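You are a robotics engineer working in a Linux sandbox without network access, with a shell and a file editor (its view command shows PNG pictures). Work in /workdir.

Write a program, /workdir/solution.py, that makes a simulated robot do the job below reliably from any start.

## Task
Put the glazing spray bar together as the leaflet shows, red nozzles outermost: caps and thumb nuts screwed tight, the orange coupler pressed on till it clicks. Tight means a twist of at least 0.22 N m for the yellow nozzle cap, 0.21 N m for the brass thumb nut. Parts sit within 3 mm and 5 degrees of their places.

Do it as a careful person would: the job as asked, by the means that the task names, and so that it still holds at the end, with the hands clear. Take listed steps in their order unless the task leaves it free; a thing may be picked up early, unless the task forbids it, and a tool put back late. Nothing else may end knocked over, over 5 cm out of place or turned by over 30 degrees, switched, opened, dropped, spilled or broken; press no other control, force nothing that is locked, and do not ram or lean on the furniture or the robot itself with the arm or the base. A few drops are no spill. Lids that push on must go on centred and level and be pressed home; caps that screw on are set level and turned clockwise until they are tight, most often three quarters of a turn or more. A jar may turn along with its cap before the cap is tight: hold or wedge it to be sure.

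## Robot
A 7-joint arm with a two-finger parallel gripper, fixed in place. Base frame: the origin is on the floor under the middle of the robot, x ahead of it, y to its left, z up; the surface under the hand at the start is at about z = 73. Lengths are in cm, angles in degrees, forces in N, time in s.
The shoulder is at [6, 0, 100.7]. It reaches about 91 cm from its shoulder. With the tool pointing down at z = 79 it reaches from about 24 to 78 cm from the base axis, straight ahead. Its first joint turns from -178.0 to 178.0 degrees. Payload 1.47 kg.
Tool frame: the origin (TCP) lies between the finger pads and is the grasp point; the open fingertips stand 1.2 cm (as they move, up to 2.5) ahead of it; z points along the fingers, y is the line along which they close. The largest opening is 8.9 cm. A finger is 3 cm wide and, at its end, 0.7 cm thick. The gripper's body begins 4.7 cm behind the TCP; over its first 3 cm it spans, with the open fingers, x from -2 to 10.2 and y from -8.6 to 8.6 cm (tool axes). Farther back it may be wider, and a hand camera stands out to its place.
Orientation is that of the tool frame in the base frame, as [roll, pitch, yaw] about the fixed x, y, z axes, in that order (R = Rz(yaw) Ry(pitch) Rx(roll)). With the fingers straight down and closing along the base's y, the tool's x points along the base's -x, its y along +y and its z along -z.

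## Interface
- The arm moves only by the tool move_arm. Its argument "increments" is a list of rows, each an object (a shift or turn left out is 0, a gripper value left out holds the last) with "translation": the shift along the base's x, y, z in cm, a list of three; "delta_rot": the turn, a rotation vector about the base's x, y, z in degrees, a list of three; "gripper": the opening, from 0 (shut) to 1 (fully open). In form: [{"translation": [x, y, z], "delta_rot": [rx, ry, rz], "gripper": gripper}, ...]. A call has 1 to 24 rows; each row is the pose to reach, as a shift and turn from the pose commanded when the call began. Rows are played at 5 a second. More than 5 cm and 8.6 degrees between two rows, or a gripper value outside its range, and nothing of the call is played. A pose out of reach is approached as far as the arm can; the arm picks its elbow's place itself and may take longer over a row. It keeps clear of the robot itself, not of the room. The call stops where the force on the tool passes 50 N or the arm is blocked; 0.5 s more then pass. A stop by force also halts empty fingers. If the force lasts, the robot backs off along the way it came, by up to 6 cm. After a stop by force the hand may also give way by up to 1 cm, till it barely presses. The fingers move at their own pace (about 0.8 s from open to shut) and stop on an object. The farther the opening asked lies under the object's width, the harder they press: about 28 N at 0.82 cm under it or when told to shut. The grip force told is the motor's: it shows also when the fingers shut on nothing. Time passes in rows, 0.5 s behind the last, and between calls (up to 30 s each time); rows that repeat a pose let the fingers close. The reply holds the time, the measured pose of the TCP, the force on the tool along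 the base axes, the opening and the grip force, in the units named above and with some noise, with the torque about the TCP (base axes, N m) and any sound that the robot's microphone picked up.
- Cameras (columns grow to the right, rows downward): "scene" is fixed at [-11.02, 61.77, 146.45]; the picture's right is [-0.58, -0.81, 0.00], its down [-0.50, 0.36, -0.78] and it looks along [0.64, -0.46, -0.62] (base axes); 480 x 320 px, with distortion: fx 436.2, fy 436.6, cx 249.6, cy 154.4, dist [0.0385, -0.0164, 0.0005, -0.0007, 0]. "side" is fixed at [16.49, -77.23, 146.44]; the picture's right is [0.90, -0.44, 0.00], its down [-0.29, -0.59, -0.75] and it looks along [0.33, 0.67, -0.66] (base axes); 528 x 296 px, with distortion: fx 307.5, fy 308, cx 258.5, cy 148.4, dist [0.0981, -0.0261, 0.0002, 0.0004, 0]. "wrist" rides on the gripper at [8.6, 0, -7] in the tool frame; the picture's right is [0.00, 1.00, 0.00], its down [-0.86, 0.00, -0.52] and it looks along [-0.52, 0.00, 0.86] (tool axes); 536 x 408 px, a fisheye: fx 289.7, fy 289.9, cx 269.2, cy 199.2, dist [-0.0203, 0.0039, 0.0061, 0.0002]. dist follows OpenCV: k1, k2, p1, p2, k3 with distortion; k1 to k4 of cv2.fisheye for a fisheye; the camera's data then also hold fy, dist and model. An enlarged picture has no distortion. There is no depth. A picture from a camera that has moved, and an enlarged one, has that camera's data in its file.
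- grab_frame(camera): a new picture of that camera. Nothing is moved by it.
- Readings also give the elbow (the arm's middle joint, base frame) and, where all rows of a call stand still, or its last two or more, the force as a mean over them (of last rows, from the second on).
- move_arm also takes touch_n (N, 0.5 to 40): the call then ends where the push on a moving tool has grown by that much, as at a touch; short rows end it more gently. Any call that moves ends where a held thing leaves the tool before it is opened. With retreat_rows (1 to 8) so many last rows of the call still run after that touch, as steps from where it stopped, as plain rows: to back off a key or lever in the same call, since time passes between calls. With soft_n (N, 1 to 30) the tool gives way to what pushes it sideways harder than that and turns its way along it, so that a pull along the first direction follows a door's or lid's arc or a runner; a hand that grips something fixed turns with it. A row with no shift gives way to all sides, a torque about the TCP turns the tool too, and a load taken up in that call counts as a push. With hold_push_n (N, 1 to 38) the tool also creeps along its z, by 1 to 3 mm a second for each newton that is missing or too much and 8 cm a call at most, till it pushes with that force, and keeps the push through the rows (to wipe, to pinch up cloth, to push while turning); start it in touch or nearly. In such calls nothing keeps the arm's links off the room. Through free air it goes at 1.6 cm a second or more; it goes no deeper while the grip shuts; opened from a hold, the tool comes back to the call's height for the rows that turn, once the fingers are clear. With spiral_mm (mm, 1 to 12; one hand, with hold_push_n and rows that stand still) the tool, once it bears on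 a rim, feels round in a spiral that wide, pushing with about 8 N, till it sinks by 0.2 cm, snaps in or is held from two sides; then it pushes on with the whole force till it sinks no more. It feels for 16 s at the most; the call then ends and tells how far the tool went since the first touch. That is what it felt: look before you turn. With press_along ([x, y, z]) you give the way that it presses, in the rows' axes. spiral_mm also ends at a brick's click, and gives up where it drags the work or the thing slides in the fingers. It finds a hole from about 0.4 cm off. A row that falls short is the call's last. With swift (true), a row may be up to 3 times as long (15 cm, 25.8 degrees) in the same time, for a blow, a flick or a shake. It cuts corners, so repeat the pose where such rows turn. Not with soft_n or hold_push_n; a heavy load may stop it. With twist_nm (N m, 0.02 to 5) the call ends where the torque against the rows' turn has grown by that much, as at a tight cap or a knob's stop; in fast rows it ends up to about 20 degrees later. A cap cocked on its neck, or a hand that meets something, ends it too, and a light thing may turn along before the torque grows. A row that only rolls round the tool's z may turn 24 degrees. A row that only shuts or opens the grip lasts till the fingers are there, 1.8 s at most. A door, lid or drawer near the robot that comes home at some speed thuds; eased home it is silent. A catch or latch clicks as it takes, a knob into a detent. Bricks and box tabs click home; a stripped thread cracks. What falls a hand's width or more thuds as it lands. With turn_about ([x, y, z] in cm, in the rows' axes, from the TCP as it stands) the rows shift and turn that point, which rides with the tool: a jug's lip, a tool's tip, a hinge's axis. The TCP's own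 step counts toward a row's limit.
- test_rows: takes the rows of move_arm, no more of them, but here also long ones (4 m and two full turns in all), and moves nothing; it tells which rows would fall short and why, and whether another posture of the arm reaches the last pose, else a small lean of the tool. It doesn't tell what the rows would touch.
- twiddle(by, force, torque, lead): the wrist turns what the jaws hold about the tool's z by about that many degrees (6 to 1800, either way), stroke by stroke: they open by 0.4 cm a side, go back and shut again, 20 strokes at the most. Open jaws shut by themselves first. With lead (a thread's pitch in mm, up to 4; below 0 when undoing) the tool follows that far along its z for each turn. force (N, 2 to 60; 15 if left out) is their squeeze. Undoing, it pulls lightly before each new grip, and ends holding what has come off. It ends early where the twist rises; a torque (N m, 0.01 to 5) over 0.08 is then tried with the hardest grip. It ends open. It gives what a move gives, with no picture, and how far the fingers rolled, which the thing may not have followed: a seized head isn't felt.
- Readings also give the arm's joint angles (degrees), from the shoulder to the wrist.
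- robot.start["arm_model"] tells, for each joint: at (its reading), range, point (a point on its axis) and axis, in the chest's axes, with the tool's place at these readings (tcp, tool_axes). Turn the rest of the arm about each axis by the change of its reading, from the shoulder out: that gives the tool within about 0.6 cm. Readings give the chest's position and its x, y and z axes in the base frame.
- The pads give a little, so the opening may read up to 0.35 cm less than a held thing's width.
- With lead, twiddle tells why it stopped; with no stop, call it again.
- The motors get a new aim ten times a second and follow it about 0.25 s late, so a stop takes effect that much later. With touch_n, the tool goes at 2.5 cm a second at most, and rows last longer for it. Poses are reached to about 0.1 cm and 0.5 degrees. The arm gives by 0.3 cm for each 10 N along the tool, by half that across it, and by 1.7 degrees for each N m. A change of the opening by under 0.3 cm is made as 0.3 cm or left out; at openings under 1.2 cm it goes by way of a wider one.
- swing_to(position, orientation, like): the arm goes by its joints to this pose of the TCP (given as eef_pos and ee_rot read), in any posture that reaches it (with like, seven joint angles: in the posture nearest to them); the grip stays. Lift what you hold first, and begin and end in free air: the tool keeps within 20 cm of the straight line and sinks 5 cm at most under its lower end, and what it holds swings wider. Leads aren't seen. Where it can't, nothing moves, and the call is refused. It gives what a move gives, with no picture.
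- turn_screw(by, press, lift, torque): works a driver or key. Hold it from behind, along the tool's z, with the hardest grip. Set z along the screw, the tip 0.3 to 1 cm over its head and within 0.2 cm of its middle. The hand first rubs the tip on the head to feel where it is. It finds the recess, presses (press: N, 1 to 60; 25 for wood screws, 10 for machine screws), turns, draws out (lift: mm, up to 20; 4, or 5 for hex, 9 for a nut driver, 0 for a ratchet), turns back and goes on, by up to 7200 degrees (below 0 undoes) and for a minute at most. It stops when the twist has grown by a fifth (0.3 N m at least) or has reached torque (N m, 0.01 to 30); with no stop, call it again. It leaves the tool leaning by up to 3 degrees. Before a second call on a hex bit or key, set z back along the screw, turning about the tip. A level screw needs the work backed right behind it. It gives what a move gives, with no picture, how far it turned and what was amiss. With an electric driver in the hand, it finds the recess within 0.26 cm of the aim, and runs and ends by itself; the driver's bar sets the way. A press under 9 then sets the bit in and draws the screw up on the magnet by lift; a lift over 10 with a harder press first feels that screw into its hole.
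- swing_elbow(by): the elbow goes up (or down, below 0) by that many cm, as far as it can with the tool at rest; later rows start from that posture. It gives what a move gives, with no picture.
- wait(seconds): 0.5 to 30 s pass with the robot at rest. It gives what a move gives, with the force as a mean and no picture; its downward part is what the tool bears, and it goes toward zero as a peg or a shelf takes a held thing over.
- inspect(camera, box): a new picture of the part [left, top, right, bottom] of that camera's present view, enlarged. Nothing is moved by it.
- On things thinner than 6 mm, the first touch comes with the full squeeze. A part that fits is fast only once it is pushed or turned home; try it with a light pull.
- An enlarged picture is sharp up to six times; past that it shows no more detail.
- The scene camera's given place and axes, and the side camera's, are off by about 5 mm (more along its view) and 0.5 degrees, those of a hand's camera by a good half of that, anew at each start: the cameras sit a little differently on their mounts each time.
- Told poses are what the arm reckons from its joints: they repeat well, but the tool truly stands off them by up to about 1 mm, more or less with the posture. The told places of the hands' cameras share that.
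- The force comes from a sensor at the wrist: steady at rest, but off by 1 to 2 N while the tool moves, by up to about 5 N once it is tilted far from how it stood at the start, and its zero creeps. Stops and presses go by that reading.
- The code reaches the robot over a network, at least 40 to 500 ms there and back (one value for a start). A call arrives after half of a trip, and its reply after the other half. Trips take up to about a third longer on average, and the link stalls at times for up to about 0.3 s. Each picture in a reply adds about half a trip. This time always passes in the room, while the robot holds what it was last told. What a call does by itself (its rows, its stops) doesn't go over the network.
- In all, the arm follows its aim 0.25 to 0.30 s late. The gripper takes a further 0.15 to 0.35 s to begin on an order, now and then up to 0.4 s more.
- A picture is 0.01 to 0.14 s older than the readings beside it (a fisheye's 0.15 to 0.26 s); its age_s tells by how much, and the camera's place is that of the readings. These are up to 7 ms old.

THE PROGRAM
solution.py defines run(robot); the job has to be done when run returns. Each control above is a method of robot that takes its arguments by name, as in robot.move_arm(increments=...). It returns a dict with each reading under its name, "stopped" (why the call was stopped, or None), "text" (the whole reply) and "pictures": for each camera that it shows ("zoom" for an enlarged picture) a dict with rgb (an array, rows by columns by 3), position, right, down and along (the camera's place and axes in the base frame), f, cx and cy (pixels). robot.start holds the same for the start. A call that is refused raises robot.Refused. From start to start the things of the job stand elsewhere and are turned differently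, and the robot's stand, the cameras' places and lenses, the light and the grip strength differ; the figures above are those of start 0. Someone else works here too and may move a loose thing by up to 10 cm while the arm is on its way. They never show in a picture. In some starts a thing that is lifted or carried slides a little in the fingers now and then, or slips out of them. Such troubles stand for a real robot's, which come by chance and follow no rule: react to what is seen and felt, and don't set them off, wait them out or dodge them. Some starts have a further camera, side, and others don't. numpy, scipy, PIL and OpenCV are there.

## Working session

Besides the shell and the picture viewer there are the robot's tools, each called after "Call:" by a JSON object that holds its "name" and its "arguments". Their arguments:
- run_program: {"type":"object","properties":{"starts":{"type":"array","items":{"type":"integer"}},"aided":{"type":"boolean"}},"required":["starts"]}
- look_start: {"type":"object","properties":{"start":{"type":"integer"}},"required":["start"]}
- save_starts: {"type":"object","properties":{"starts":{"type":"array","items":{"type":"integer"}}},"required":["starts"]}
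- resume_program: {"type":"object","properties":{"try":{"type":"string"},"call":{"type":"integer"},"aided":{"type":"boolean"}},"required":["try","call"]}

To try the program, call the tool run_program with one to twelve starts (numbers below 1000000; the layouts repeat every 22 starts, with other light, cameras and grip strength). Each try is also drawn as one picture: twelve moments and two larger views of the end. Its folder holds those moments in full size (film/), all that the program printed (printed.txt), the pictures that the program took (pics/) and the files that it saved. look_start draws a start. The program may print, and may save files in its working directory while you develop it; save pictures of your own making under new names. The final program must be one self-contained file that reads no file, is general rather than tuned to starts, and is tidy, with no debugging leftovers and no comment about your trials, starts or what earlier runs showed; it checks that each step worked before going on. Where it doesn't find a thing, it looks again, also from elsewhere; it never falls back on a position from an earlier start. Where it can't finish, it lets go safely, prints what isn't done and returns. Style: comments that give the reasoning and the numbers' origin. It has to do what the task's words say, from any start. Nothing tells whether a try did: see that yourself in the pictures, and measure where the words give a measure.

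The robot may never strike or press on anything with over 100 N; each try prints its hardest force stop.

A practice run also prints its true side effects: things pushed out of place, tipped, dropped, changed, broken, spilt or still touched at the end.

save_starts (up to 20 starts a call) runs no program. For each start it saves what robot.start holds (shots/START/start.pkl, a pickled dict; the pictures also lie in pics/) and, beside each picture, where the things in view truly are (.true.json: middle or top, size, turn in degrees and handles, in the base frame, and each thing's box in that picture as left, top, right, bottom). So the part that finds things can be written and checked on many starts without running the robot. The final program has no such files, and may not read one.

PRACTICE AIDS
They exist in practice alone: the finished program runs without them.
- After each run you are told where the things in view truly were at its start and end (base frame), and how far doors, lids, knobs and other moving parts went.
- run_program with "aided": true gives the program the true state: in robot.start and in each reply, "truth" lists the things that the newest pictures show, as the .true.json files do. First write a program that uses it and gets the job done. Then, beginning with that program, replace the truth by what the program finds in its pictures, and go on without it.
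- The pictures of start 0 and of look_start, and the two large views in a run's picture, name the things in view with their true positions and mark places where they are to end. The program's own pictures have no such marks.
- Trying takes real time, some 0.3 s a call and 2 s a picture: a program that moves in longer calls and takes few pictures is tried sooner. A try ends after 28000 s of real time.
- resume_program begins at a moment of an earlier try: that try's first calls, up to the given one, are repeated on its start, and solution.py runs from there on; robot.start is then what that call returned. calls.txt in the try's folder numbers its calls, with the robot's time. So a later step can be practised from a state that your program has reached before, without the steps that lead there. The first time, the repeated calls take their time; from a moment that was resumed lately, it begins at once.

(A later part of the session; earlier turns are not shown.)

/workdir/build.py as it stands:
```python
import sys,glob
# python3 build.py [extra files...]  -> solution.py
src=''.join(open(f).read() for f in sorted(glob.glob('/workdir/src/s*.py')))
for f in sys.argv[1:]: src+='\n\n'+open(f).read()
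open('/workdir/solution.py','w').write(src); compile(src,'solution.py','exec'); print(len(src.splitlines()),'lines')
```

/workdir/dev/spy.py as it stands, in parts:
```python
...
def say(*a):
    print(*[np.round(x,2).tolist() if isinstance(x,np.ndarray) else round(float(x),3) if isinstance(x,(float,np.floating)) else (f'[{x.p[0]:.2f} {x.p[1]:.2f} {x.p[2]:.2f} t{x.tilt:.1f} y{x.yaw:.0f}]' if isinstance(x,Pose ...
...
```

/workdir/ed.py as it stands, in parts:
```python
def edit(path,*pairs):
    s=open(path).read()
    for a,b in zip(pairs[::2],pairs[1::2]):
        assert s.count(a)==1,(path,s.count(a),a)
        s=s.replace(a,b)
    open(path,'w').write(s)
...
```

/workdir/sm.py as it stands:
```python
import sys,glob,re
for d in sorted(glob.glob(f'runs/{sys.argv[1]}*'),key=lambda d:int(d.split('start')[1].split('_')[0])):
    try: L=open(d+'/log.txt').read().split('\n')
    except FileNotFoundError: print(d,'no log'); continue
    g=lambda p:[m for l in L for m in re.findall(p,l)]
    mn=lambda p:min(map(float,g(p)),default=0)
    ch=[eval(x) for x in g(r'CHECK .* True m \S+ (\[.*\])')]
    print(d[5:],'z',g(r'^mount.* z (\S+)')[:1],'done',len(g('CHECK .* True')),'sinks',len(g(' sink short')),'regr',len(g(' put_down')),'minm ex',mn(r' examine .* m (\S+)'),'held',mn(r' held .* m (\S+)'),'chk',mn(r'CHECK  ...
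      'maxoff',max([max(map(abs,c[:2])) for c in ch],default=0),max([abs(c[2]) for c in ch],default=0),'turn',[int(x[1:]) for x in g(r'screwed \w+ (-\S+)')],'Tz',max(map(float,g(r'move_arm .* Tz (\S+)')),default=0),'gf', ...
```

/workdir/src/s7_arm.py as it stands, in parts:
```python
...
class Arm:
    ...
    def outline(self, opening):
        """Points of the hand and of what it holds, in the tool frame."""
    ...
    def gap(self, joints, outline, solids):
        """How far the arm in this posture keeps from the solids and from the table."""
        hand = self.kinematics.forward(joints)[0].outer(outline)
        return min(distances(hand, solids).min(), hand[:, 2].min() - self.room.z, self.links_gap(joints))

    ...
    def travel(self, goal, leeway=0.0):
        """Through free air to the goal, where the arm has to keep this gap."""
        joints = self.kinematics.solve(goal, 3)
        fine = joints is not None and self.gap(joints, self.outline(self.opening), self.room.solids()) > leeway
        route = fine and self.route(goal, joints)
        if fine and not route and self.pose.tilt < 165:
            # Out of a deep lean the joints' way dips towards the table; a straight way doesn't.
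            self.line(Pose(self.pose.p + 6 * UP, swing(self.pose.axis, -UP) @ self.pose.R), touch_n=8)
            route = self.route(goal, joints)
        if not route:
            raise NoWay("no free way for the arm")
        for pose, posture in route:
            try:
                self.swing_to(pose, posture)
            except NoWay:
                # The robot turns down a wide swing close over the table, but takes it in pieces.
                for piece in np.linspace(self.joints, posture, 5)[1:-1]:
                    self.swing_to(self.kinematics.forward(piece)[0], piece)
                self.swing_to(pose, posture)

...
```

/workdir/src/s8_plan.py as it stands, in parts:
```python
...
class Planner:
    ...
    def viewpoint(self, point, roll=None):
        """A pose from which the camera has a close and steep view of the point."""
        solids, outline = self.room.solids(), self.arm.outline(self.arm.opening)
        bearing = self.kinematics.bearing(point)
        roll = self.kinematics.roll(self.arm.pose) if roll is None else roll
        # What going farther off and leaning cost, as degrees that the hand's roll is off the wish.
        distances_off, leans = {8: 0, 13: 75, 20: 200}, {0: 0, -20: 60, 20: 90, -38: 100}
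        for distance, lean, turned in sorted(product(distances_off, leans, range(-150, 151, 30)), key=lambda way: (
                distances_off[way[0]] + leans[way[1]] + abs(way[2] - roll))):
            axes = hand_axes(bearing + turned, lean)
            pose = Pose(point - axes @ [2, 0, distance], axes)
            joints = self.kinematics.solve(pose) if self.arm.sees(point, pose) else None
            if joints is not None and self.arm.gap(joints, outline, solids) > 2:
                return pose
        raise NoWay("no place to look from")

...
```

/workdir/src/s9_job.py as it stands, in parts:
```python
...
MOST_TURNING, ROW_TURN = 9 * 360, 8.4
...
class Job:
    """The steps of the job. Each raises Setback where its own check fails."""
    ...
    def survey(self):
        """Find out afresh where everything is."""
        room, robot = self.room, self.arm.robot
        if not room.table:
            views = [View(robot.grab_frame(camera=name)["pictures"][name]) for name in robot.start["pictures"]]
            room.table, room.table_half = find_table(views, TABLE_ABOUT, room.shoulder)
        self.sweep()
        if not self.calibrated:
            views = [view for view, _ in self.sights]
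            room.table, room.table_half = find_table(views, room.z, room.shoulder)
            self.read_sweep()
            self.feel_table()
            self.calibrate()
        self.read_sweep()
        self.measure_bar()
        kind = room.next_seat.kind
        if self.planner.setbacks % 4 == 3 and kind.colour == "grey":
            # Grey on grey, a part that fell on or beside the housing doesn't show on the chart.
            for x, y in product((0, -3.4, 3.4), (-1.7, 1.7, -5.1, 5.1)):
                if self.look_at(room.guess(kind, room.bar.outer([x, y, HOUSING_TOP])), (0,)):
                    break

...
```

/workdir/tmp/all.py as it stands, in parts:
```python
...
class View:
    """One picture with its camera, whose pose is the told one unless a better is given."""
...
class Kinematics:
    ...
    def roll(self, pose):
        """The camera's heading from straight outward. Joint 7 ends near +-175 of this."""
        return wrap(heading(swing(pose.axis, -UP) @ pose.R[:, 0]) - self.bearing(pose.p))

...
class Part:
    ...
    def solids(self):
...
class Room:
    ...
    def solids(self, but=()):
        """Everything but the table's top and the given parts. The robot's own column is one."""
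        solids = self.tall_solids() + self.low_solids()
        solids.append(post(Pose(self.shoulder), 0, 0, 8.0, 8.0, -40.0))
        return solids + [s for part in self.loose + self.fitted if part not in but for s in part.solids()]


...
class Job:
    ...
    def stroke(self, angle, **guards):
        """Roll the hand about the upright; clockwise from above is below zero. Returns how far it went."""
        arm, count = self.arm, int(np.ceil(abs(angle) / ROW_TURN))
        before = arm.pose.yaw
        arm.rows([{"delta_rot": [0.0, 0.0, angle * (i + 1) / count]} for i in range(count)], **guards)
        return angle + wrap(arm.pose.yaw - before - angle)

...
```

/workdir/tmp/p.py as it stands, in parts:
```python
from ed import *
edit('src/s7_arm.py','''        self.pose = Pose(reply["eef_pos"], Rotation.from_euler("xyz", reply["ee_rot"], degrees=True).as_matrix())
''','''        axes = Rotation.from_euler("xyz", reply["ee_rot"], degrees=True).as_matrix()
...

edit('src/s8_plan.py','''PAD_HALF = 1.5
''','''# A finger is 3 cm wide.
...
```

```bash
cd /workdir && sed -n 200,660p src/s9_job.py
```

```text
                if self.look_at(room.guess(kind, room.bar.outer([x, y, HOUSING_TOP])), (0,)):
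                    break

    def look_at(self, part, rolls=(None, 100, -100)):
        """Examine a loose part with the hand at these rolls (None: from where it is), as long as
        there is doubt. Tells whether the part is there."""
        arm, looks = self.arm, []
        for roll in rolls:
            with suppress(NoWay):
                if roll is not None or not arm.sees(part.middle, arm.pose):
                    arm.travel(self.planner.viewpoint(part.middle, roll))
                view = arm.zoom(part.middle, 9.0 if part.kind is COVER else 3.6 - 0.8 * part.examined)
                looks.append(CloseLook(view, part, self.room).finding())
                pose, merit, kind = best_of(looks)
                # A doubtful fit counts once another look agrees with it within 5 mm.
                agreeing = sum(look[1] > SEEN and np.linalg.norm(look[0].p - pose.p) < 0.5 for look in looks)
                if merit > SURE or agreeing > 1:
                    part.kind, part.pose, part.examined = kind, pose, True
                    self.room.note(part)
                    return True
        return False

    def look_at_held(self):
        """Measure how the part sits in the fingers, where it may have slid; tells if that worked."""
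        arm, kind = self.arm, self.arm.held.kind
        arm.rest()
        expected = arm.pose * arm.hold
        view = arm.zoom(expected.at(kind.height / 2), 8.0 if kind is COVER else kind.radius + 1.2)
        # The pads fix it along the tool's y, and let it turn mainly about that line.
        spread = [0.2, 0.05, 0.3, 1, 4, 3 if kind is COVER else 0]
        found, reaches = [], (14, 9, 5, 3, 2, 2)
        # It may have slid either way, or rolled along the pads; each fit reaches about 2 mm.
        for sunk, rolled in product((0.0, -0.3, 0.3, 0.6, 0.9), (0.0, -0.25, 0.25)):
            guess = expected.shifted(rolled * arm.pose.R[:, 0] - sunk * UP)
            found.append(refine(view, kind.shape, guess, spread, axes=arm.pose.R, reaches=reaches))
        pose, merit = best_of(found)
        if merit > SEEN:
            arm.hold = arm.pose.inverse() * pose
        return merit > SEEN

    def look_at_seat(self, seat):
        """The pose of the part on this seat, seen from up to three sides; None if it isn't there."""
        arm, kind, home = self.arm, seat.kind, self.room.bar * seat.home
        top = home.at(kind.height)
        for roll in (None, 60, -60):
            if roll or np.linalg.norm(top - arm.pose.p) > 9:
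                arm.travel(self.planner.viewpoint(top, roll))
            view = arm.zoom(home.at(kind.height * 0.7), kind.radius + 1.3)
            screens = self.screens(home)
            # It may be home, on the start of its thread, or on the rim.
            pose, merit = best_of(fit(view, kind.mark, home.shifted(high * UP), 0.4, 0.25, 3, screens)
                                  for high in (0.0, 0.6, 1.3))
            if merit > SEEN and colour_share(view, colour_masks(view, self.room.tone), kind, pose) > 0.15:
                return pose
        return None

    def check(self, seat):
        """Look whether the part sits where it should; the task allows 3 mm and 5 degrees.
        A part that was felt or heard to go fast can't have left, even if glare hides it."""
        pose, home = self.look_at_seat(seat), self.room.bar * seat.home
        if pose:
            # It can't be lower than its seat, and the camera's range is good to 2 mm only.
            sits = across(pose.p, home.p) < 0.35 and -0.45 < pose.p[2] - home.p[2] < 0.3 and pose.tilt < 5
            seat.done = sits and seat.fast == seat.fastens
        else:
            seat.done = seat.fast
        self.room.forget_fitted()
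        return pose

    # ------------------------------------------------------------ taking and leaving parts

    def choose_grasp(self, part):
        """A grasp that keeps 1 mm clear, else one that is worth a gentle try, else a drag.
        Where a grasp has just failed close by the bar or the tray, the drag comes first."""
        room, planner = self.room, self.planner
        fumbled = any(last.width and across(last.pose.p, part.middle) < 4 for last in planner.failed[-1:])
        cramped = part.examined and distances(part.skin, room.low_solids()).min() < 2
        grasp = fumbled and cramped and planner.pressing_grasp(part) or planner.grasp(part)
        if grasp or not part.examined:
            return grasp
        # What seems to be in the way may be smaller than was allowed for, or a mere reflection.
        for other in [other for other in room.loose if across(other.middle, part.middle) < 6]:
            if other in room.loose and not other.examined and not self.look_at(other, (0, 120)):
                room.loose.remove(other)
        room.note(part)
        return (planner.grasp(part) or planner.grasp(part, -0.2) or planner.pressing_grasp(part)
                or planner.grasp(part, -0.5))

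    def close_in(self, part, kind):
        """Examine the part from ever better places, till the hand hovers over its grasp.
        Returns None if it is of another kind, or if there is no grasp."""
        arm = self.arm
        for looks in range(4):
            grasp = self.choose_grasp(part)
            if looks and not grasp:
                break
            hover = backed_off(grasp.pose) if grasp else self.planner.viewpoint(part.middle)
            if looks and np.linalg.norm(hover.p - arm.pose.p) < 1.5 and turn_between(hover, arm.pose) < 16:
                break
            if grasp:
                arm.open_to(min(arm.opening, grasp.opening))
            try:
                arm.travel(hover)
            except NoWay:
                self.planner.failed += [grasp] if grasp else []
                raise
            if looks == 3 or looks and not (grasp.width and arm.sees(part.middle, arm.pose)):
                break
            if grasp:
                arm.open_to(grasp.opening)
            if not self.look_at(part):
                self.misses.append(part.middle)
                raise Setback(f"the {kind.name} isn't where it was")
            if part.kind is not kind:
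                return None
        return grasp

    def reach_in(self, grasp, beyond=0.0):
        """From the hover to the grasp's pose, or that far under it; tells how far off it ended.
        A touch of 3 N, well over the reading's error, ends it before anything is shoved."""
        arm = self.arm
        arm.open_to(grasp.opening)
        if arm.line(backed_off(grasp.pose, 0.7), touch_n=4):
            arm.line(grasp.pose.shifted(-beyond * UP), 0.4, touch_n=3)
        return np.linalg.norm(arm.pose.p - grasp.pose.p)

    def grab(self, part, grasp):
        """Take hold of the part and lift it; tells whether it came."""
        arm = self.arm
        self.planner.failed.append(grasp)
        if self.reach_in(grasp) > 0.3:
            raise Setback(f"the fingers met something on their way to the {part.kind.name}")
        arm.grip(0)
        # The pads give by up to 3.5 mm. A part that is only to be put down again may also turn.
        if arm.opening < 0.7 or abs(arm.opening - grasp.width) > (0.45 if grasp.lean_after is None else 1.3):
            raise Setback(f"the fingers missed the {part.kind.name}")
        self.room.loose.remove(part)
        self.grasp = grasp
        arm.held, arm.held_width, arm.hold = part, arm.opening, arm.pose.inverse() * part.pose
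        # The fingers have centred it between them.
        arm.hold.p[1] -= arm.hold.at(part.kind.height / 2)[1]
        lifted = self.lift()
        if lifted:
            self.planner.failed.pop()
        return lifted

    def drag(self, part, grasp):
        """Press the shut fingertips on the part, with some 6 N, and draw it into the open."""
        arm = self.arm
        self.planner.failed.append(grasp)
        if self.reach_in(grasp, 0.3) > 0.7:
            raise Setback(f"the fingers met something on their way to the {part.kind.name}")
        shift = self.planner.drag(part)
        arm.line(arm.pose.shifted(-0.12 * UP))
        arm.line(arm.pose.shifted(shift), 0.3, touch_n=12)
        arm.line(backed_off(arm.pose), 1.0, touch_n=10)
        arm.grip(2 * part.kind.radius + 2)
        # A part that rolls goes half as far as the fingers, one that slides all the way.
        part.pose, part.examined = part.pose.shifted(0.75 * shift), False

    def lift(self):
        """Up, gently at first: a part that is fast to the bar mustn't take the bar along.
        From under the flange, the way out is the way in."""
        arm = self.arm
        way = unit(backed_off(arm.pose).p - arm.pose.p) if across(arm.pose.p, self.room.bar.p) < 10 else UP
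        return arm.line(arm.pose.shifted(1.0 * way), 0.25, touch_n=6) and arm.line(
            arm.pose.shifted(4.0 * way), 0.5, touch_n=6)

    def let_go(self):
        """Open by 5 mm a side and back away; returns the part that was held, where it is now."""
        arm = self.arm
        part, arm.held = arm.held, None
        if part:
            part.pose = arm.pose * arm.hold
        away, wider = backed_off(arm.pose), 1.1 if arm.squeeze > 3 else 0.0
        for _ in range(3):
            if wider:
                arm.grip(arm.opening + wider)
            if arm.line(away, 1.0, touch_n=8):
                break
            # A finger has caught on something.
            wider = 0.8
        return part

    def put_down(self):
        """Set the held part on a free place of the table, in the way that its grasp was meant for."""
        arm = self.arm
        self.look_at_held()
        pose = self.planner.put_down(self.grasp.lean_after or 0, self.grasp.drop)
        arm.travel(pose.shifted(4.5 * UP))
        if arm.line(pose.shifted(1.5 * UP), touch_n=3):
            arm.line(pose.shifted(-0.1 * UP), 0.2, touch_n=2)
        self.room.note(self.let_go())

    def pick_up(self, kind):
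        """End with a part of this kind held upright along the tool's axis; tells whether it is
        lifted, which it isn't if it is stuck. Standing a part up takes three grasps at most, and
        there are up to six parts that look alike."""
        passed = []
        for _ in range(12):
            # From afar, brass nuts and yellow caps look alike.
            part = next((part for part in self.room.loose if part not in passed and (
                part.kind is kind or not part.examined and part.kind.colour == kind.colour == "yellow")), None)
            if not part:
                break
            try:
                grasp = self.close_in(part, kind)
            except NoWay:
                grasp = None
            if not grasp:
                passed.append(part)
            elif not grasp.width:
                self.drag(part, grasp)
            else:
                lifted = self.grab(part, grasp)
                if grasp.lean_after is None or not lifted:
                    return lifted
                self.put_down()
        raise Setback(f"no {kind.name} was found that could be picked up")

    # ------------------------------------------------------------ fitting parts

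    def hover(self, seat, rolls):
        """Carry the part to over its seat, with the hand at one of these rolls."""
        arm, kind, home = self.arm, seat.kind, self.room.bar * seat.home
        bearing = self.kinematics.bearing(home.p)
        if kind is COVER:
            yaws = arm.pose.yaw + home.yaw - (arm.pose * arm.hold).yaw + np.array([0, 180])
            yaw = min(yaws, key=lambda y: abs(wrap(y - bearing) - np.mean(rolls)))
        elif seat.thread or kind is STRAINER:
            # Screwing starts from this end. The arm's errors repeat for the same posture, so
            # what is learnt about a port with the strainer then holds for the cap.
            yaw = bearing + rolls[-1]
        else:
            yaw = bearing + np.clip(self.kinematics.roll(arm.pose), rolls[0], rolls[-1])
        axes = hand_axes(yaw)
        # A little back from the seat, the held part doesn't hide it from the camera.
        foot = np.append(home.p[:2], self.room.z + seat.mouth + 3.0) - kind.radius * level(yaw)
        arm.travel(Pose(foot - axes @ arm.hold.p, axes))

    def aim(self, seat):
        """The part's home as seen from here. Seat and held part are measured with the same
        camera from nearly the same pose, so that the arm's and the camera's errors cancel."""
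        expected = self.room.bar * seat.mark_at
        view = self.arm.zoom(expected.at(seat.mark.height / 2), seat.mark.radius + 1.1)
        # The bar is known to 2 mm, and the parts on it have as much play.
        mark, merit = fit(view, seat.mark, expected, 0.45, rise=0.1, screens=self.screens(expected))
        shift = mark.p - expected.p
        if merit < SEEN or across(mark.p, expected.p) > 0.45:
            if seat.under:
                # Something may have knocked that part off; it is checked again.
                seat.under.done = False
            raise Setback(f"the {seat.kind.name}'s seat isn't as expected")
        if seat.kind is STRAINER:
            seat.port_error = shift
        elif seat.kind is CAP:
            # The nozzle hides the port, and has 2 mm of play on it.
            shift = seat.under.under.port_error
        return (self.room.bar * seat.home).shifted(shift)

    def tool_for(self, home):
        """The tool's pose that has the held part at home, upright, and the cover's holes on the studs."""
        arm = self.arm
        if not self.look_at_held() or angle_between(arm.hold.axis, -UP) > 10:
            raise Setback(f"the {arm.held.kind.name} doesn't sit in the fingers as it should")
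        held = arm.pose * arm.hold
        spin = swing(held.axis, UP)
        if arm.held.kind is COVER:
            spin = turn(UP * wrap(2 * (home.yaw - held.yaw)) / 2) @ spin
        axes = spin @ arm.pose.R
        return Pose(home.p - axes @ arm.hold.p, axes)

    def sink(self, seat, goal):
        """Straight down by feel; returns how far over the start of its fastening the part stopped."""
        arm, depth = self.arm, seat.mouth - seat.home.p[2] - seat.thread
        # A part may rub or tug on its way in. Once on the chamfer it gets 10 N, well inside 20.
        # The filter rubs all the way, so it is pushed on till it bears.
        near = -0.1 if seat.kind is FILTER else 0.15
        for touch, inside in ((3, 0.0), (10, 0.35), (20, depth)):
            arm.line(goal.shifted(-0.2 * UP), 0.2, touch_n=touch)
            arm.rest()
            short = arm.pose.p[2] - goal.p[2]
            if seat.kind is COUPLER or not near < short < depth - inside:
                break
        return short

    def lower(self, seat, home):
        """Bring the part down onto its seat, from 5 mm over the rim. If it meets that, try eight
        places 1.4 mm round about, which is as far as the chamfers lead it."""
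        arm, home = self.arm, home.shifted(seat.thread * UP)
        over = UP * (seat.mouth - seat.home.p[2] - seat.thread + 0.5)
        arm.line(self.tool_for(home).shifted(over), 1.0, touch_n=4)
        goal = self.tool_for(home)
        # The arm lands within 1 mm; the narrowest fits have half of that.
        for _ in range(2):
            if across((arm.pose * arm.hold).p, home.p) < 0.05 and turn_between(arm.pose, goal) < 0.8:
                break
            arm.line(goal.shifted(over))
            arm.rest()
        for angle in (0, 180, 90, 270, 45, 225, 135, 315, None):
            short = self.sink(seat, goal)
            # The coupler's catch holds it 2 mm high till it is pressed.
            if short < (0.55 if seat.kind is COUPLER else 0.25):
                return
            if angle is not None:
                goal = self.tool_for(home).shifted(0.14 * level(angle))
                arm.line(arm.pose.shifted(0.3 * UP))
                arm.line(goal.shifted(UP * (short + 0.3)))
        raise Setback(f"the {seat.kind.name} didn't go in")

    def stroke(self, angle, **guards):
        """Roll the hand about the upright; clockwise from above is below zero. Returns how far it went."""
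        arm, count = self.arm, int(np.ceil(abs(angle) / ROW_TURN))
        before = arm.pose.yaw
        arm.rows([{"delta_rot": [0.0, 0.0, angle * (i + 1) / count]} for i in range(count)], **guards)
        return angle + wrap(arm.pose.yaw - before - angle)

    def tighten(self, zero):
        """Degree by degree, till the twist read at rest is enough. Where the pads ride over a rib
        of the knurl it sags for up to 30 degrees; only if it stays away is the part still running."""
        arm, slack = self.arm, 0
        for _ in range(45):
            twist = arm.torque[2] - zero
            slack = slack + 1 if twist < 0.08 else 0
            if twist >= TIGHT or slack > 12:
                break
            self.stroke(-1.0)
        return arm.torque[2] - zero >= TIGHT

    def screw(self, seat, rolls):
        """Turn the held part clockwise, stroke by stroke, till it is felt to come tight.
        Returns how far it turned. A free thread takes 0.04 N m, and a tight one rises by up to
        0.2 a degree; so strokes end at 0.14, and the rest is done in small steps."""
        arm, kind, turned = self.arm, seat.kind, 0.0
        axis, zero, width = (arm.pose * arm.hold).p, arm.torque[2], arm.held_width
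        # Each new grip is taken as if the part were half way down.
        axis[2] = self.room.z + seat.home.p[2] + seat.thread / 2 + kind.tips + fingertip(width)
        # A light push starts the thread. From here on the part belongs to the bar and isn't lifted.
        first = {"hold_push_n": 4, "turn_about": [*(axis - arm.pose.p)[:2].tolist(), 0.0]}
        arm.held = None
        while turned < MOST_TURNING:
            before, room_left = arm.pose, self.kinematics.roll(arm.pose) - rolls[0] - 20
            angle = self.stroke(-np.clip(room_left, 10, 24 * ROW_TURN), twist_nm=0.14, **first)
            turned -= angle
            if abs(arm.opening - width) > 0.35:
                raise Setback(f"the {kind.name} got away while it was screwed on")
            if (arm.stopped or arm.torque[2] - zero > 0.12) and self.tighten(zero):
                return turned
            # The thread is stiffer than the arm, so a long stroke shows where its axis truly is.
            if angle < -90:
                axis[:2] = pivot(before, arm.pose)
            arm.grip(width + 1.0)
            self.stroke(np.clip(rolls[-1] - self.kinematics.roll(arm.pose), 1, 24 * ROW_TURN))
            arm.line(Pose(axis, hand_axes(arm.pose.yaw)))
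            zero, first = arm.torque[2], {}
            arm.grip(0)
        raise Setback(f"the {kind.name} didn't come tight")

    def press(self):
        """Push down, some 2 N harder at each step, till the coupler is heard to click. That takes
        up to 35 N; the arm stops at 50. The arm bends sideways under such a load (0.15 mm a
        newton), which each step makes up for, so that the push stays straight."""
        arm, clicked = self.arm, False
        zero, asked = arm.force, arm.pose.p
        for _ in range(36):
            push = arm.force - zero
            if clicked or push[2] > 43 or arm.stopped:
                break
            step = np.append(0.012 * push[:2], -0.12)
            arm.rows([{"translation": step.tolist()}] * 2)
            asked = asked + step
            clicked = any(sound in arm.text for sound in ("snap", "click"))
        if not arm.stopped:
            # What the arm was asked for and couldn't do, it would do as soon as it is free.
            arm.rows([{"translation": (arm.pose.p - asked - 0.15 * UP).tolist()}] * 2)
        if not clicked:
            raise Setback("the coupler didn't click")

    def fit_part(self, seat):
        """Fetch this seat's part, put it in, make it fast and check it."""
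        arm, kind = self.arm, seat.kind
        # After a setback the part may be on its seat already, rightly or wrongly.
        pose = seat.begun and self.check(seat)
        if seat.done:
            return
        if pose:
            self.room.note(Part(kind, pose))
        lifted = self.pick_up(kind)
        home = self.room.bar * seat.home
        rolls = self.planner.free_rolls(home.at(arm.hold.p[2]), arm.held_width + 1.1)
        if lifted:
            seat.begun, seat.fast = True, False
            self.hover(seat, rolls)
            self.lower(seat, self.aim(seat))
        elif across(arm.pose.p, home.p) > 0.6:
            raise Setback(f"the {kind.name} is stuck")
        if kind is COUPLER:
            self.press()
        elif seat.thread and self.screw(seat, rolls) < COCKED and lifted:
            arm.read(arm.robot.twiddle(by=-COCKED - 90, force=30, lead=-1))
            raise Setback(f"the {kind.name} went on askew")
        seat.fast = seat.fastens
        self.let_go()
        self.check(seat)
        if not seat.done:
            raise Setback(f"the {kind.name} doesn't sit right")

    # ------------------------------------------------------------ the whole

    def clear_hand(self):
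        """Whatever a setback left behind: end with the hand empty and over everything low.
        The finished bar is 12.3 cm high, and the fingertips are 2.5 under the TCP."""
        arm = self.arm
        if arm.held and self.lift():
            self.put_down()
        elif arm.held or self.room.table and arm.pose.p[2] < self.room.z + 16:
            self.let_go()

    def work(self):
        """Fit part after part. After any setback, look the whole table over again."""
        setbacks, lost = 0, True
        for _ in range(MOST_GOES):
            if not self.room.next_seat or setbacks > PATIENCE:
                break
            self.planner.setbacks = setbacks
            try:
                if lost:
                    self.clear_hand()
                    self.survey()
                    lost = False
                self.fit_part(self.room.next_seat)
                setbacks = 0
            except (Setback, self.arm.robot.Refused) as why:
                print(f"Setback: {why}.")
                setbacks, lost = setbacks + 1, True

    def withdraw(self):
        """Leave the hand empty and clear of everything."""
        arm = self.arm
        with suppress(Setback, arm.robot.Refused):
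            self.clear_hand()
        with suppress(Setback, arm.robot.Refused):
            if arm.held:
                # There is no way to a free place, so the part is set down on what is under it.
                arm.line(arm.pose.shifted((self.room.z - arm.pose.p[2]) * UP), 0.5, touch_n=3)
                self.let_go()
            arm.line(arm.pose.shifted(6 * UP), touch_n=6)


def run(robot):
    job = Job(robot)
    try:
        job.work()
    finally:
        job.withdraw()
        undone = [seat.kind.name for seat in job.room.seats if not seat.done]
        print("Not done: " + ", ".join(undone) + "." if undone else "The spray bar is put together.")
```

```bash
cd /workdir && cat > tmp/fix.py <<'EOF'
import sys; sys.path.insert(0,'/workdir')
from ed import edit
edit('src/s7_arm.py','''        fine = joints is not None and self.gap(joints, self.outline(self.opening), self.room.solids()) > leeway
''','''        outline, solids = self.outline(self.opening), self.room.solids()
        fine = joints is not None and self.gap(joints, outline, solids) > leeway
''')
edit('src/s8_plan.py','''        distances_off, leans = {8: 0, 13: 75, 20: 200}, {0: 0, -20: 60, 20: 90, -38: 100}
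        for distance, lean, turned in sorted(product(distances_off, leans, range(-150, 151, 30)), key=lambda way: (
                distances_off[way[0]] + leans[way[1]] + abs(way[2] - roll))):
''','''        ranges, leans = {8: 0, 13: 75, 20: 200}, {0: 0, -20: 60, 20: 90, -38: 100}
        ways = sorted(product(ranges, leans, range(-150, 151, 30)),
                      key=lambda way: ranges[way[0]] + leans[way[1]] + abs(way[2] - roll))
        for distance, lean, turned in ways:
''')
edit('src/s9_job.py','''            views = [View(robot.grab_frame(camera=name)["pictures"][name]) for name in robot.start["pictures"]]
''','''            cameras = robot.start["pictures"]
            views = [View(robot.grab_frame(camera=name)["pictures"][name]) for name in cameras]
''')
edit('src/s9_job.py','''            part = next((part for part in self.room.loose if part not in passed and (
                part.kind is kind or not part.examined and part.kind.colour == kind.colour == "yellow")), None)
''','''            likely = (part for part in self.room.loose if part.kind is kind
                      or not part.examined and part.kind.colour == kind.colour == "yellow")
            part = next((part for part in likely if part not in passed), None)
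''')
EOF
python3 tmp/fix.py && python3 dev/lint.py && cat dev/full.py dev/drop2.py && cat dev/hooks.py | head -120
```

```text
unused []
long [] 2231
_run=run; JOBS=[]; hook(Job,'__init__',lambda a,r,t:JOBS.append(a[0]))
def run(robot):
    try: _run(Spy(robot))
    finally: finish(JOBS[0])
# recovery test for the grey parts only: filter and cover are let fall several times near the housing
RNG=[None]; COUNT={FILTER:0,COVER:0}; _hover=Job.hover
def hover_(job,seat,rolls):
    arm=job.arm
    if RNG[0] is None: RNG[0]=np.random.default_rng(int(abs(job.room.bar.p[0])*1000)+11)
    rng=RNG[0]
    if COUNT[seat.kind]<(1 if seat.kind is FILTER else 3):
        COUNT[seat.kind]+=1; job.reset=True
        p=job.room.bar.outer([rng.uniform(-3,8),rng.uniform(-5,5),rng.uniform(12,15)])
        with suppress(NoWay): arm.travel(Pose(p,hand_axes(job.kinematics.bearing(p)+rng.uniform(-90,90),rng.uniform(-12,12))))
        say('TESTDROP',seat.kind.name,job.room.bar.inner(arm.pose.p)); arm.held=None; arm.grip(arm.opening+2); arm.rest()
        raise Setback('test drop')
    _hover(job,seat,rolls)
Job.hover=hover_
_work=Job.work
def work_(job):
    for s in job.room.seats:
        if s.kind not in COUNT: s.done=s.skipped=True
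    for _ in range(2):
        _work(job)
        seat=job.room.next_seat
        if not seat: break
        say('GAVE UP',seat.kind.name); print('GAVE UP',seat.kind.name)
        if seat.kind is COVER: break
        seat.done=seat.skipped=True
Job.work=work_
Room.fitted=property(lambda self:[Part(s.kind,self.bar*s.home) for s in self.seats if s.done and self.bar and not hasattr(s,'skipped')])
_mb=Job.measure_bar
def mb_(job):
    sk=[s for s in job.room.seats if hasattr(s,'skipped')]
    for s in sk: s.done=False
    try: _mb(job)
    finally:
        for s in sk: s.done=True
Job.measure_bar=mb_
_bar=Chart.bar
def bar_(chart):
    sk=[s for s in chart.room.seats if hasattr(s,'skipped')]
    old=[s.done for s in sk]
    for s in sk: s.done=False
    try: return _bar(chart)
    finally:
        for s,o in zip(sk,old): s.done=o
Chart.bar=bar_
def hook(owner,name,show):
    f=getattr(owner,name) if not isinstance(owner,dict) else owner[name]
    def g(*a,**k):
        old=TAG[0]
        if name in('look_at','look_at_held','aim','look_at_seat','calibrate','measure_bar','sweep'): TAG[0]=name
        t=time.process_time()
        try: r=f(*a,**k)
        finally: TAG[0]=old
        show(a,r,time.process_time()-t); return r
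    if isinstance(owner,dict): owner[name]=g
    else: setattr(owner,name,g)
def note(**k): PICS[-1].update({a:(b.p,b.R) if isinstance(b,Pose) else b for a,b in k.items()})
SHAPES={k.shape:k.name for k in(FILTER,STRAINER,RED,GREEN,CAP,COVER,NUT,COUPLER)}; SHAPES.update({COVER.mark:'cover',HOUSING:'housing',PORT:'port',STUD:'stud'})
G=globals()
hook(G,'fit',lambda a,r,t:(say(' fit',TAG[0] or '-',SHAPES[a[1]],'d',r[0].p-a[2].p,'tilt',round(r[0].tilt,1),'m',r[1],'pic',len(PICS)-1),r[1]>PICS[-1].get('merit',0) and note(shape=SHAPES[a[1]],guess=a[2],pose=r[0],merit=r[1])))
hook(CloseLook,'finding',lambda a,r,t:(say(' examine',a[0].part.kind.name,a[0].part.pose,'->',r[2].name,r[0],'m',r[1],'pic',len(PICS)-1,f'{t:.1f}s'),note(shape=r[2].name,kind0=a[0].part.kind.name,guess=a[0].part.pose,pose=r[0],merit=r[1],examined=a[0].part.examined)))
def held_(a,r,t):
    arm=a[0].arm; say(' held',r,arm.hold.p,'axis',arm.hold.axis,'m',round(max(REF[-15:]),2),'pic',len(PICS)-1); note(shape=arm.held.kind.name,pose=arm.pose*arm.hold,merit=max(REF[-15:]))
REF=[]; hook(G,'refine',lambda a,r,t:REF.append(r[1]))
hook(Job,'look_at_held',held_); hook(Job,'aim',lambda a,r,t:0); hook(Job,'look_at_seat',lambda a,r,t:0)
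hook(Job,'grab',lambda a,r,t:say(' grabbed',a[1].kind.name,'hold',a[0].arm.hold.p,'tool',a[2].pose,'after',a[2].lean_after,'drop',a[2].drop,'w',a[0].arm.opening))
hook(Job,'sink',lambda a,r,t:say(' sink short',r,'side',((a[0].arm.pose*a[0].arm.hold).p-(a[2]*a[0].arm.hold).p)[:2],'F',a[0].arm.force))
hook(Job,'screw',lambda a,r,t:(say(' screwed',round(r),round(sum(x for x in TURN if x<0)),'Tz',a[0].arm.torque[2]),TURN.clear()))
hook(Job,'press',lambda a,r,t:say(' pressed',r))
TURN=[]; hook(Job,'stroke',lambda a,r,t:TURN.append(r))
hook(Job,'check',lambda a,r,t:say('CHECK',a[1].kind.name,a[1].done,'m',PICS[-1].get('merit'),r and a[0].room.bar.inner(r.p)-a[1].home.p,r and r.tilt))
hook(Job,'calibrate',lambda a,r,t:say('mount',a[0].arm.mount.p,'z',a[0].room.z))
hook(Job,'read_sweep',lambda a,r,t:say('SURVEY bar',a[0].room.bar,'tray',a[0].room.tray,'leaflet',a[0].room.leaflet,len(a[0].room.loose),' '.join(f'{p.kind.colour[:3]}({p.pose.p[0]:.0f},{p.pose.p[1]:.0f})' for p in a[0].room.loose)))
hook(Job,'measure_bar',lambda a,r,t:say('bar',a[0].room.bar))
hook(Planner,'put_down',lambda a,r,t:say(' put_down',r,f'{t:.1f}s'))
_si=Setback.__init__
def _init(s,*a): Exception.__init__(s,*a); say('SETBACK' if type(s) is Setback else ' noway',*a)
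Setback.__init__=_init
def finish(job):
    r=job.room; P=lambda p:p and (p.p,p.R)
    dump(mount=P(job.arm.mount),tone=r.tone,table=P(r.table),half=r.table_half,bar=P(r.bar),tray=P(r.tray),leaflet=P(r.leaflet),shoulder=r.shoulder)
hook(Job,'drag',lambda a,r,t:say(' DRAGGED',a[1].kind.name,a[2].pose,'to',a[0].room.bar.inner(a[1].middle)))
hook(Job,'choose_grasp',lambda a,r,t:a[1].examined and say(' choose',a[1].kind.name,a[0].room.bar.inner(a[1].middle),round(a[1].pose.tilt),r and f'tilt {r.pose.tilt:.0f} yaw {r.pose.yaw:.0f} w {r.width:.1f} o {r.opening:.1f} after {r.lean_after if r.lean_after is None else round(r.lean_after)} m {r.merit:.2f}',f'{t:.1f}s'))
_print=print
def print(*a,**k):
    if 'file' in k or not str(a[0]).startswith('Setback'): _print(*a,**k)
```

```bash
cd /workdir && cat > dev/cocked.py <<'EOF'
# test of the undo path: the first cap and the first nut are reported as binding after about one stroke
SEEN_KINDS=set(); _screw=Job.screw
def screw_(job,seat,rolls):
    if seat.kind in SEEN_KINDS: return _screw(job,seat,rolls)
    SEEN_KINDS.add(seat.kind); arm=job.arm
    axis=(arm.pose*arm.hold).p; arm.held=None
    a=job.stroke(-np.clip(job.kinematics.roll(arm.pose)-rolls[0]-20,10,24*ROW_TURN),twist_nm=0.14,hold_push_n=4,turn_about=[*(axis-arm.pose.p)[:2].tolist(),0.0])
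    say('TEST cocked',seat.kind.name,a)
    return -a
Job.screw=screw_
EOF
cat dev/spy.py; python3 build.py dev/spy.py dev/hooks.py dev/cocked.py dev/full.py
```

```text
import pickle,time
LOG=open('log.txt','w'); PICS=[]; TAG=['']
def say(*a):
    print(*[np.round(x,2).tolist() if isinstance(x,np.ndarray) else round(float(x),3) if isinstance(x,(float,np.floating)) else (f'[{x.p[0]:.2f} {x.p[1]:.2f} {x.p[2]:.2f} t{x.tilt:.1f} y{x.yaw:.0f}]' if isinstance(x,Pose) else x) for x in a],file=LOG,flush=True)
class Spy:
    def __init__(s,robot): s.r=robot; s.start=robot.start; s.Refused=robot.Refused; s.n=0; s.last=robot.start
    def fix(s):
        if 'wrist' not in s.start.get('pictures',{}): s.start=dict(s.start,pictures=s.r.grab_frame(camera='wrist')['pictures'])
        return s
    def __getattr__(s,name):
        def f(**k):
            try: r=getattr(s.r,name)(**k)
            except s.Refused as e: say('   REFUSED',name,str(e)[:200]); raise
            s.n+=1
            if name in('inspect','grab_frame'):
                for p in r['pictures'].values(): PICS.append(dict(p,tag=TAG[0],call=s.n,r={k:v for k,v in s.last.items() if k in('eef_pos','ee_rot','grip_width','joint angles')}))
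                say(f'   #{s.n} pic {len(PICS)-1}'); return r
            s.last=r
            if name!='wait': say(f'   #{s.n} {name}',{a:b for a,b in k.items() if a not in('increments','position','orientation','like','turn_about')} or '',r['eef_pos'],'w',r['grip_width'],'gf',r['grip_force'],'F',r['force'],'Tz',r['wrist_torque'][2],*(['STOP',r['stopped']] if r['stopped'] else []),*[l for l in r['text'].split('\n') if any(w in l for w in('sound','heard','click','thud','crack'))])
            return r
        return f
def dump(**k):
    for p in PICS:
        if 'rgb' in p: p['png']=cv2.imencode('.png',p.pop('rgb'))[1]
    pickle.dump(dict(k,pics=PICS),open('log.pkl','wb'))
2318 lines
```

Call:
{"name": "run_program", "arguments": {"starts": [90,93]}}

```text
start 90: the program ran to its end; ended at 1859 s after 938 calls; force stops 0; side effects: none; picture: runs/026_start90/film.png
truly, at the start (base frame, cm): steel spray bar middle [39.5, 8.5, 76.8], turned -90.0 degrees; blue strainer middle [35.4, 47.4, 74.3], turned -174.0 degrees; red nozzle middle [39.5, 45.5, 74.0], turned 46.0 degrees; blue strainer middle [41.1, 63.0, 74.3], turned 33.0 degrees; green nozzle middle [31.8, 31.4, 74.2], turned -93.0 degrees; blue strainer middle [43.8, 31.8, 74.3], turned 84.0 degrees; green nozzle middle [23.5, 39.2, 74.2], turned -105.0 degrees; blue strainer middle [50.5, 57.9, 74.3], turned -83.0 degrees; red nozzle middle [27.0, 27.1, 74.0], turned -49.0 degrees; white filter middle [25.4, -27.0, 74.7], turned 152.0 degrees; filter cover middle [58.0, -24.3, 74.7], turned -103.0 degrees; yellow nozzle cap middle [24.9, 55.8, 74.4], turned 132.0 degrees; yellow nozzle cap middle [66.6, 40.2, 74.4], turned 121.0 degrees; yellow nozzle cap middle [54.5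, 10.9, 74.4], turned -148.0 degrees; yellow nozzle cap middle [61.9, 47.0, 74.4], turned -56.0 degrees; brass thumb nut middle [39.9, -25.8, 73.9], turned -109.0 degrees
truly, at the end (base frame, cm): steel spray bar middle [39.5, 8.4, 76.8], turned -90.0 degrees; blue strainer middle [39.5, 22.3, 79.5], turned 175.0 degrees; red nozzle middle [39.6, 2.8, 81.3], turned -12.0 degrees; blue strainer middle [39.6, 9.2, 79.5], turned -3.0 degrees; green nozzle middle [39.6, 15.7, 81.5], turned -119.0 degrees; blue strainer middle [39.6, 15.7, 79.5], turned 158.0 degrees; green nozzle middle [39.6, 9.2, 81.5], turned -156.0 degrees; blue strainer middle [39.6, 2.7, 79.5], turned -112.0 degrees; red nozzle middle [39.6, 22.3, 81.3], turned -68.0 degrees; white filter middle [39.5, -5.8, 78.9], turned -173.0 degrees; filter cover middle [39.5, -5.8, 80.9], turned -90.0 degrees; yellow nozzle cap middle [39.5, 15.7, 80.2], turned 153.0 degrees; yellow nozzle cap middle [39.5, 22.2, 80.2], turned -154.0 degrees; yellow nozzle cap middle [39.5, 2.7, 80.2], turned -132.0 degrees; yellow nozzle cap middle [39.5, 9.2, 80.2], turned 8.0 degrees; brass thumb nut middle [45.6, -5.7, 80.5], turned -74.0 degrees
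The spray bar is put together.

start 93: the program ran to its end; ended at 1753 s after 886 calls; force stops 0; side effects: none; picture: runs/026_start93/film.png
truly, at the start (base frame, cm): steel spray bar middle [49.0, -4.3, 76.8], turned -90.0 degrees; blue strainer middle [36.6, 8.1, 74.3], turned -62.0 degrees; red nozzle middle [36.6, -0.7, 74.0], turned -118.0 degrees; blue strainer middle [30.4, 31.9, 74.3], turned 160.0 degrees; green nozzle middle [55.9, 15.4, 74.2], turned -127.0 degrees; blue strainer middle [64.7, 27.8, 74.3], turned 89.0 degrees; green nozzle middle [34.7, 17.4, 74.2], turned -117.0 degrees; blue strainer middle [58.6, 32.7, 74.3], turned 144.0 degrees; red nozzle middle [37.4, 43.7, 74.0], turned 129.0 degrees; white filter middle [28.7, -29.5, 74.7], turned 137.0 degrees; filter cover middle [51.0, -45.4, 74.7], turned 143.0 degrees; yellow nozzle cap middle [27.6, 23.7, 74.4], turned -101.0 degrees; yellow nozzle cap middle [35.2, 34.7, 74.4], turned 83.0 degrees; yellow nozzle cap middle [37.2, 24.3, 74.4], turned 92.0 degrees; yellow nozzle cap middle [30.6, -0.3, 74.4], turned 55.0 degrees; brass thumb nut middle [45.6, -33.3, 73.9], turned -11.0 degrees
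truly, at the end (base frame, cm): steel spray bar middle [49.0, -4.3, 76.8], turned -90.0 degrees; blue strainer middle [49.0, 2.9, 79.5], turned -73.0 degrees; blue strainer middle [49.0, 9.4, 79.5], turned 127.0 degrees; green nozzle middle [49.0, -3.6, 81.5], turned -148.0 degrees; blue strainer middle [49.0, -10.1, 79.5], turned 59.0 degrees; green nozzle middle [49.0, 3.0, 81.5], turned -144.0 degrees; blue strainer middle [49.0, -3.6, 79.5], turned 108.0 degrees; red nozzle middle [49.0, -10.1, 81.3], turned 62.0 degrees; white filter middle [49.0, -18.5, 78.9], turned 159.0 degrees; filter cover middle [49.0, -18.5, 80.9], turned 90.0 degrees; yellow nozzle cap middle [49.0, -10.0, 80.2], turned -146.0 degrees; yellow nozzle cap middle [49.0, 3.0, 80.2], turned 108.0 degrees; yellow nozzle cap middle [48.9, 9.5, 80.2], turned 110.0 degrees; yellow nozzle cap middle [49.0, -3.5, 80.2], turned 135.0 degrees; brass thumb nut middle [42.9, -18.6, 80.5], turned 93.0 degrees; brass thumb nut middle [55.1, -18.5, 80.5], turned 50.0 degrees
The spray bar is put together.
```

```bash
cd /workdir && python3 sm.py 026; for s in 90 93; do echo == $s; grep -n -A14 "TEST cocked" runs/026_start$s/log.txt | cut -c1-230; done; ls runs/026_start90 runs/026_start90/film
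```

```text
026_start90 z ['73.01'] done 17 sinks 17 regr 8 minm ex 0.734 held 0.6 chk 0.663 maxoff 0.15 0.13 turn [1303, 1084, 1086, 1082, 2388, 2163] Tz 0.43 gf 28.8 heard ['snap'] noway 0
026_start93 z ['73.05'] done 17 sinks 17 regr 1 minm ex 0.718 held 0.6 chk 0.631 maxoff 0.18 0.11 turn [1304, 1085, 1084, 1083, 2385, 2197] Tz 0.49 gf 28.7 heard ['snap'] noway 0
== 90
525:TEST cocked yellow cap -201.5
526-   #368 twiddle {'by': -630, 'force': 30, 'lead': -1} [39.6, 2.74, 83.03] w 3.57 gf 27.4 F [0.1, 0.3, -0.2] Tz -0.01 STOP it has come off its thread and is still held
527-SETBACK the yellow cap went on askew
528-   #369 move_arm  [39.59, 2.74, 83.02] w 4.64 gf 0.1 F [0.1, 0.4, 0.0] Tz -0.02
529-   #370 move_arm {'touch_n': 8} [39.57, 2.64, 88.53] w 4.64 gf 0.1 F [0.2, 0.4, -0.2] Tz -0.01
530-   #371 swing_to  [41.39, 1.78, 97.01] w 4.64 gf 0.1 F [0.1, 0.4, 0.1] Tz 0.0
531-   #372 move_arm  [41.4, 1.78, 97.01] w 8.87 gf 0.0 F [0.1, 0.4, 0.0] Tz -0.01
532-   #373 swing_to  [53.59, -22.88, 106.02] w 8.87 gf 0.0 F [0.2, 0.3, -0.2] Tz -0.01
533-   #375 pic 80
534-   #376 swing_to  [53.63, 4.71, 106.04] w 8.87 gf 0.1 F [0.3, 0.2, 0.1] Tz -0.01
535-   #378 pic 81
536-   #379 swing_to  [52.34, 31.43, 105.96] w 8.87 gf 0.2 F [-0.2, 0.8, -0.3] Tz 0.0
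537-   #381 pic 82
538-   #382 swing_to  [40.79, 43.8, 105.94] w 8.87 gf 0.1 F [0.3, 0.2, 0.2] Tz -0.02
539-   #384 pic 83
--
875:TEST cocked brass nut -201.7
876-   #674 twiddle {'by': -630, 'force': 30, 'lead': -1} [45.66, -5.74, 83.98] w 2.93 gf 28.2 F [-0.2, 0.2, -0.3] Tz -0.02 STOP it has come off its thread and is still held
877-SETBACK the brass nut went on askew
878-   #675 move_arm  [45.64, -5.76, 84.06] w 4.03 gf 0.1 F [-0.2, 0.1, 0.1] Tz -0.02
879-   #676 move_arm {'touch_n': 8} [45.69, -5.76, 89.45] w 4.03 gf 0.0 F [-0.2, 0.3, 0.2] Tz -0.02
880-   #677 swing_to  [47.22, -7.04, 97.0] w 4.03 gf 0.0 F [0.0, 0.2, 0.0] Tz -0.01
881-   #678 move_arm  [47.27, -7.02, 96.99] w 8.84 gf 0.1 F [-0.2, 0.2, 0.4] Tz -0.02
882-   #679 swing_to  [31.69, -40.76, 103.99] w 8.84 gf 0.1 F [-0.1, 0.0, 0.1] Tz -0.02
883-   #681 pic 121
884-   #682 swing_to  [35.43, -14.99, 104.03] w 8.84 gf 0.1 F [0.3, -0.2, 0.6] Tz -0.02
885-   #684 pic 122
886-   #685 swing_to  [34.85, 16.12, 103.97] w 8.84 gf 0.1 F [-0.3, 0.2, 0.3] Tz -0.02
887-   #687 pic 123
888-   #688 swing_to  [31.58, 42.04, 104.0] w 8.84 gf 0.2 F [0.1, -0.2, -0.1] Tz -0.01
889-   #690 pic 124
== 93
451:TEST cocked yellow cap -201.6
452-   #312 twiddle {'by': -630, 'force': 30, 'lead': -1} [49.01, -10.08, 83.04] w 3.53 gf 27.5 F [-0.6, -0.3, -0.2] Tz 0.01 STOP it has come off its thread and is still held
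453-SETBACK the yellow cap went on askew
454-   #313 move_arm  [49.01, -10.08, 83.03] w 4.65 gf 0.0 F [-0.6, -0.4, 0.0] Tz 0.01
455-   #314 move_arm {'touch_n': 8} [49.1, -10.13, 88.58] w 4.65 gf 0.0 F [-0.6, -0.3, -0.2] Tz 0.0
456-   #315 swing_to  [50.59, -11.5, 97.0] w 4.65 gf 0.1 F [-0.4, -0.3, -0.1] Tz 0.0
457-   #316 move_arm  [50.56, -11.49, 97.01] w 8.89 gf 0.1 F [-0.9, -0.1, 0.1] Tz 0.0
458-   #317 swing_to  [51.63, -32.51, 106.1] w 8.89 gf 0.1 F [-0.4, 0.3, 0.3] Tz 0.0
459-   #319 pic 72
460-   #320 swing_to  [58.38, -9.8, 106.07] w 8.89 gf 0.1 F [-0.8, -0.1, 0.0] Tz 0.01
461-   #322 pic 73
462-   #323 swing_to  [58.43, 17.29, 106.0] w 8.89 gf 0.1 F [-0.6, -0.3, 0.4] Tz 0.01
463-   #325 pic 74
464-   #326 swing_to  [48.62, 36.29, 106.04] w 8.89 gf 0.1 F [-0.6, 0.0, 0.3] Tz 0.01
465-   #328 pic 75
--
784:TEST cocked brass nut -201.7
785-   #612 twiddle {'by': -630, 'force': 30, 'lead': -1} [55.05, -18.58, 83.9] w 2.97 gf 28.4 F [-0.6, -0.5, -0.4] Tz 0.02 STOP it has come off its thread and is still held
786-SETBACK the brass nut went on askew
787-   #613 move_arm  [55.05, -18.58, 83.9] w 4.09 gf 0.1 F [-0.6, -0.5, 0.2] Tz 0.01
788-   #614 move_arm {'touch_n': 8} [55.0, -18.54, 89.36] w 4.09 gf 0.1 F [-0.7, -0.5, 0.3] Tz 0.02
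789-   #615 swing_to  [56.26, -20.04, 97.08] w 4.09 gf 0.1 F [-0.5, -0.2, 0.6] Tz 0.01
790-   #616 move_arm  [56.27, -20.03, 97.04] w 8.86 gf 0.0 F [-0.6, -0.4, 0.6] Tz 0.01
791-   #617 swing_to  [32.94, -49.1, 104.0] w 8.86 gf 0.0 F [-0.2, -0.4, 0.6] Tz 0.02
792-   #619 pic 111
793-   #620 swing_to  [36.37, -28.0, 104.07] w 8.86 gf 0.0 F [-0.8, -0.7, 0.5] Tz 0.02
794-   #622 pic 112
795-   #623 swing_to  [38.94, -0.58, 104.1] w 8.86 gf 0.1 F [-0.3, -0.7, 0.6] Tz 0.02
796-   #625 pic 113
797-   #626 swing_to  [36.36, 26.75, 104.08] w 8.86 gf 0.0 F [-0.7, -0.2, 0.1] Tz 0.02
798-   #628 pic 114
runs/026_start90:
calls.txt
film
film.png
log.pkl
log.txt
pics
printed.txt
solution.py

runs/026_start90/film:
00_0s.png
01_46s.png
02_96s.png
03_171s.png
04_264s.png
05_410s.png
06_592s.png
07_734s.png
08_910s.png
09_1188s.png
10_1514s.png
11_1859s.png
```

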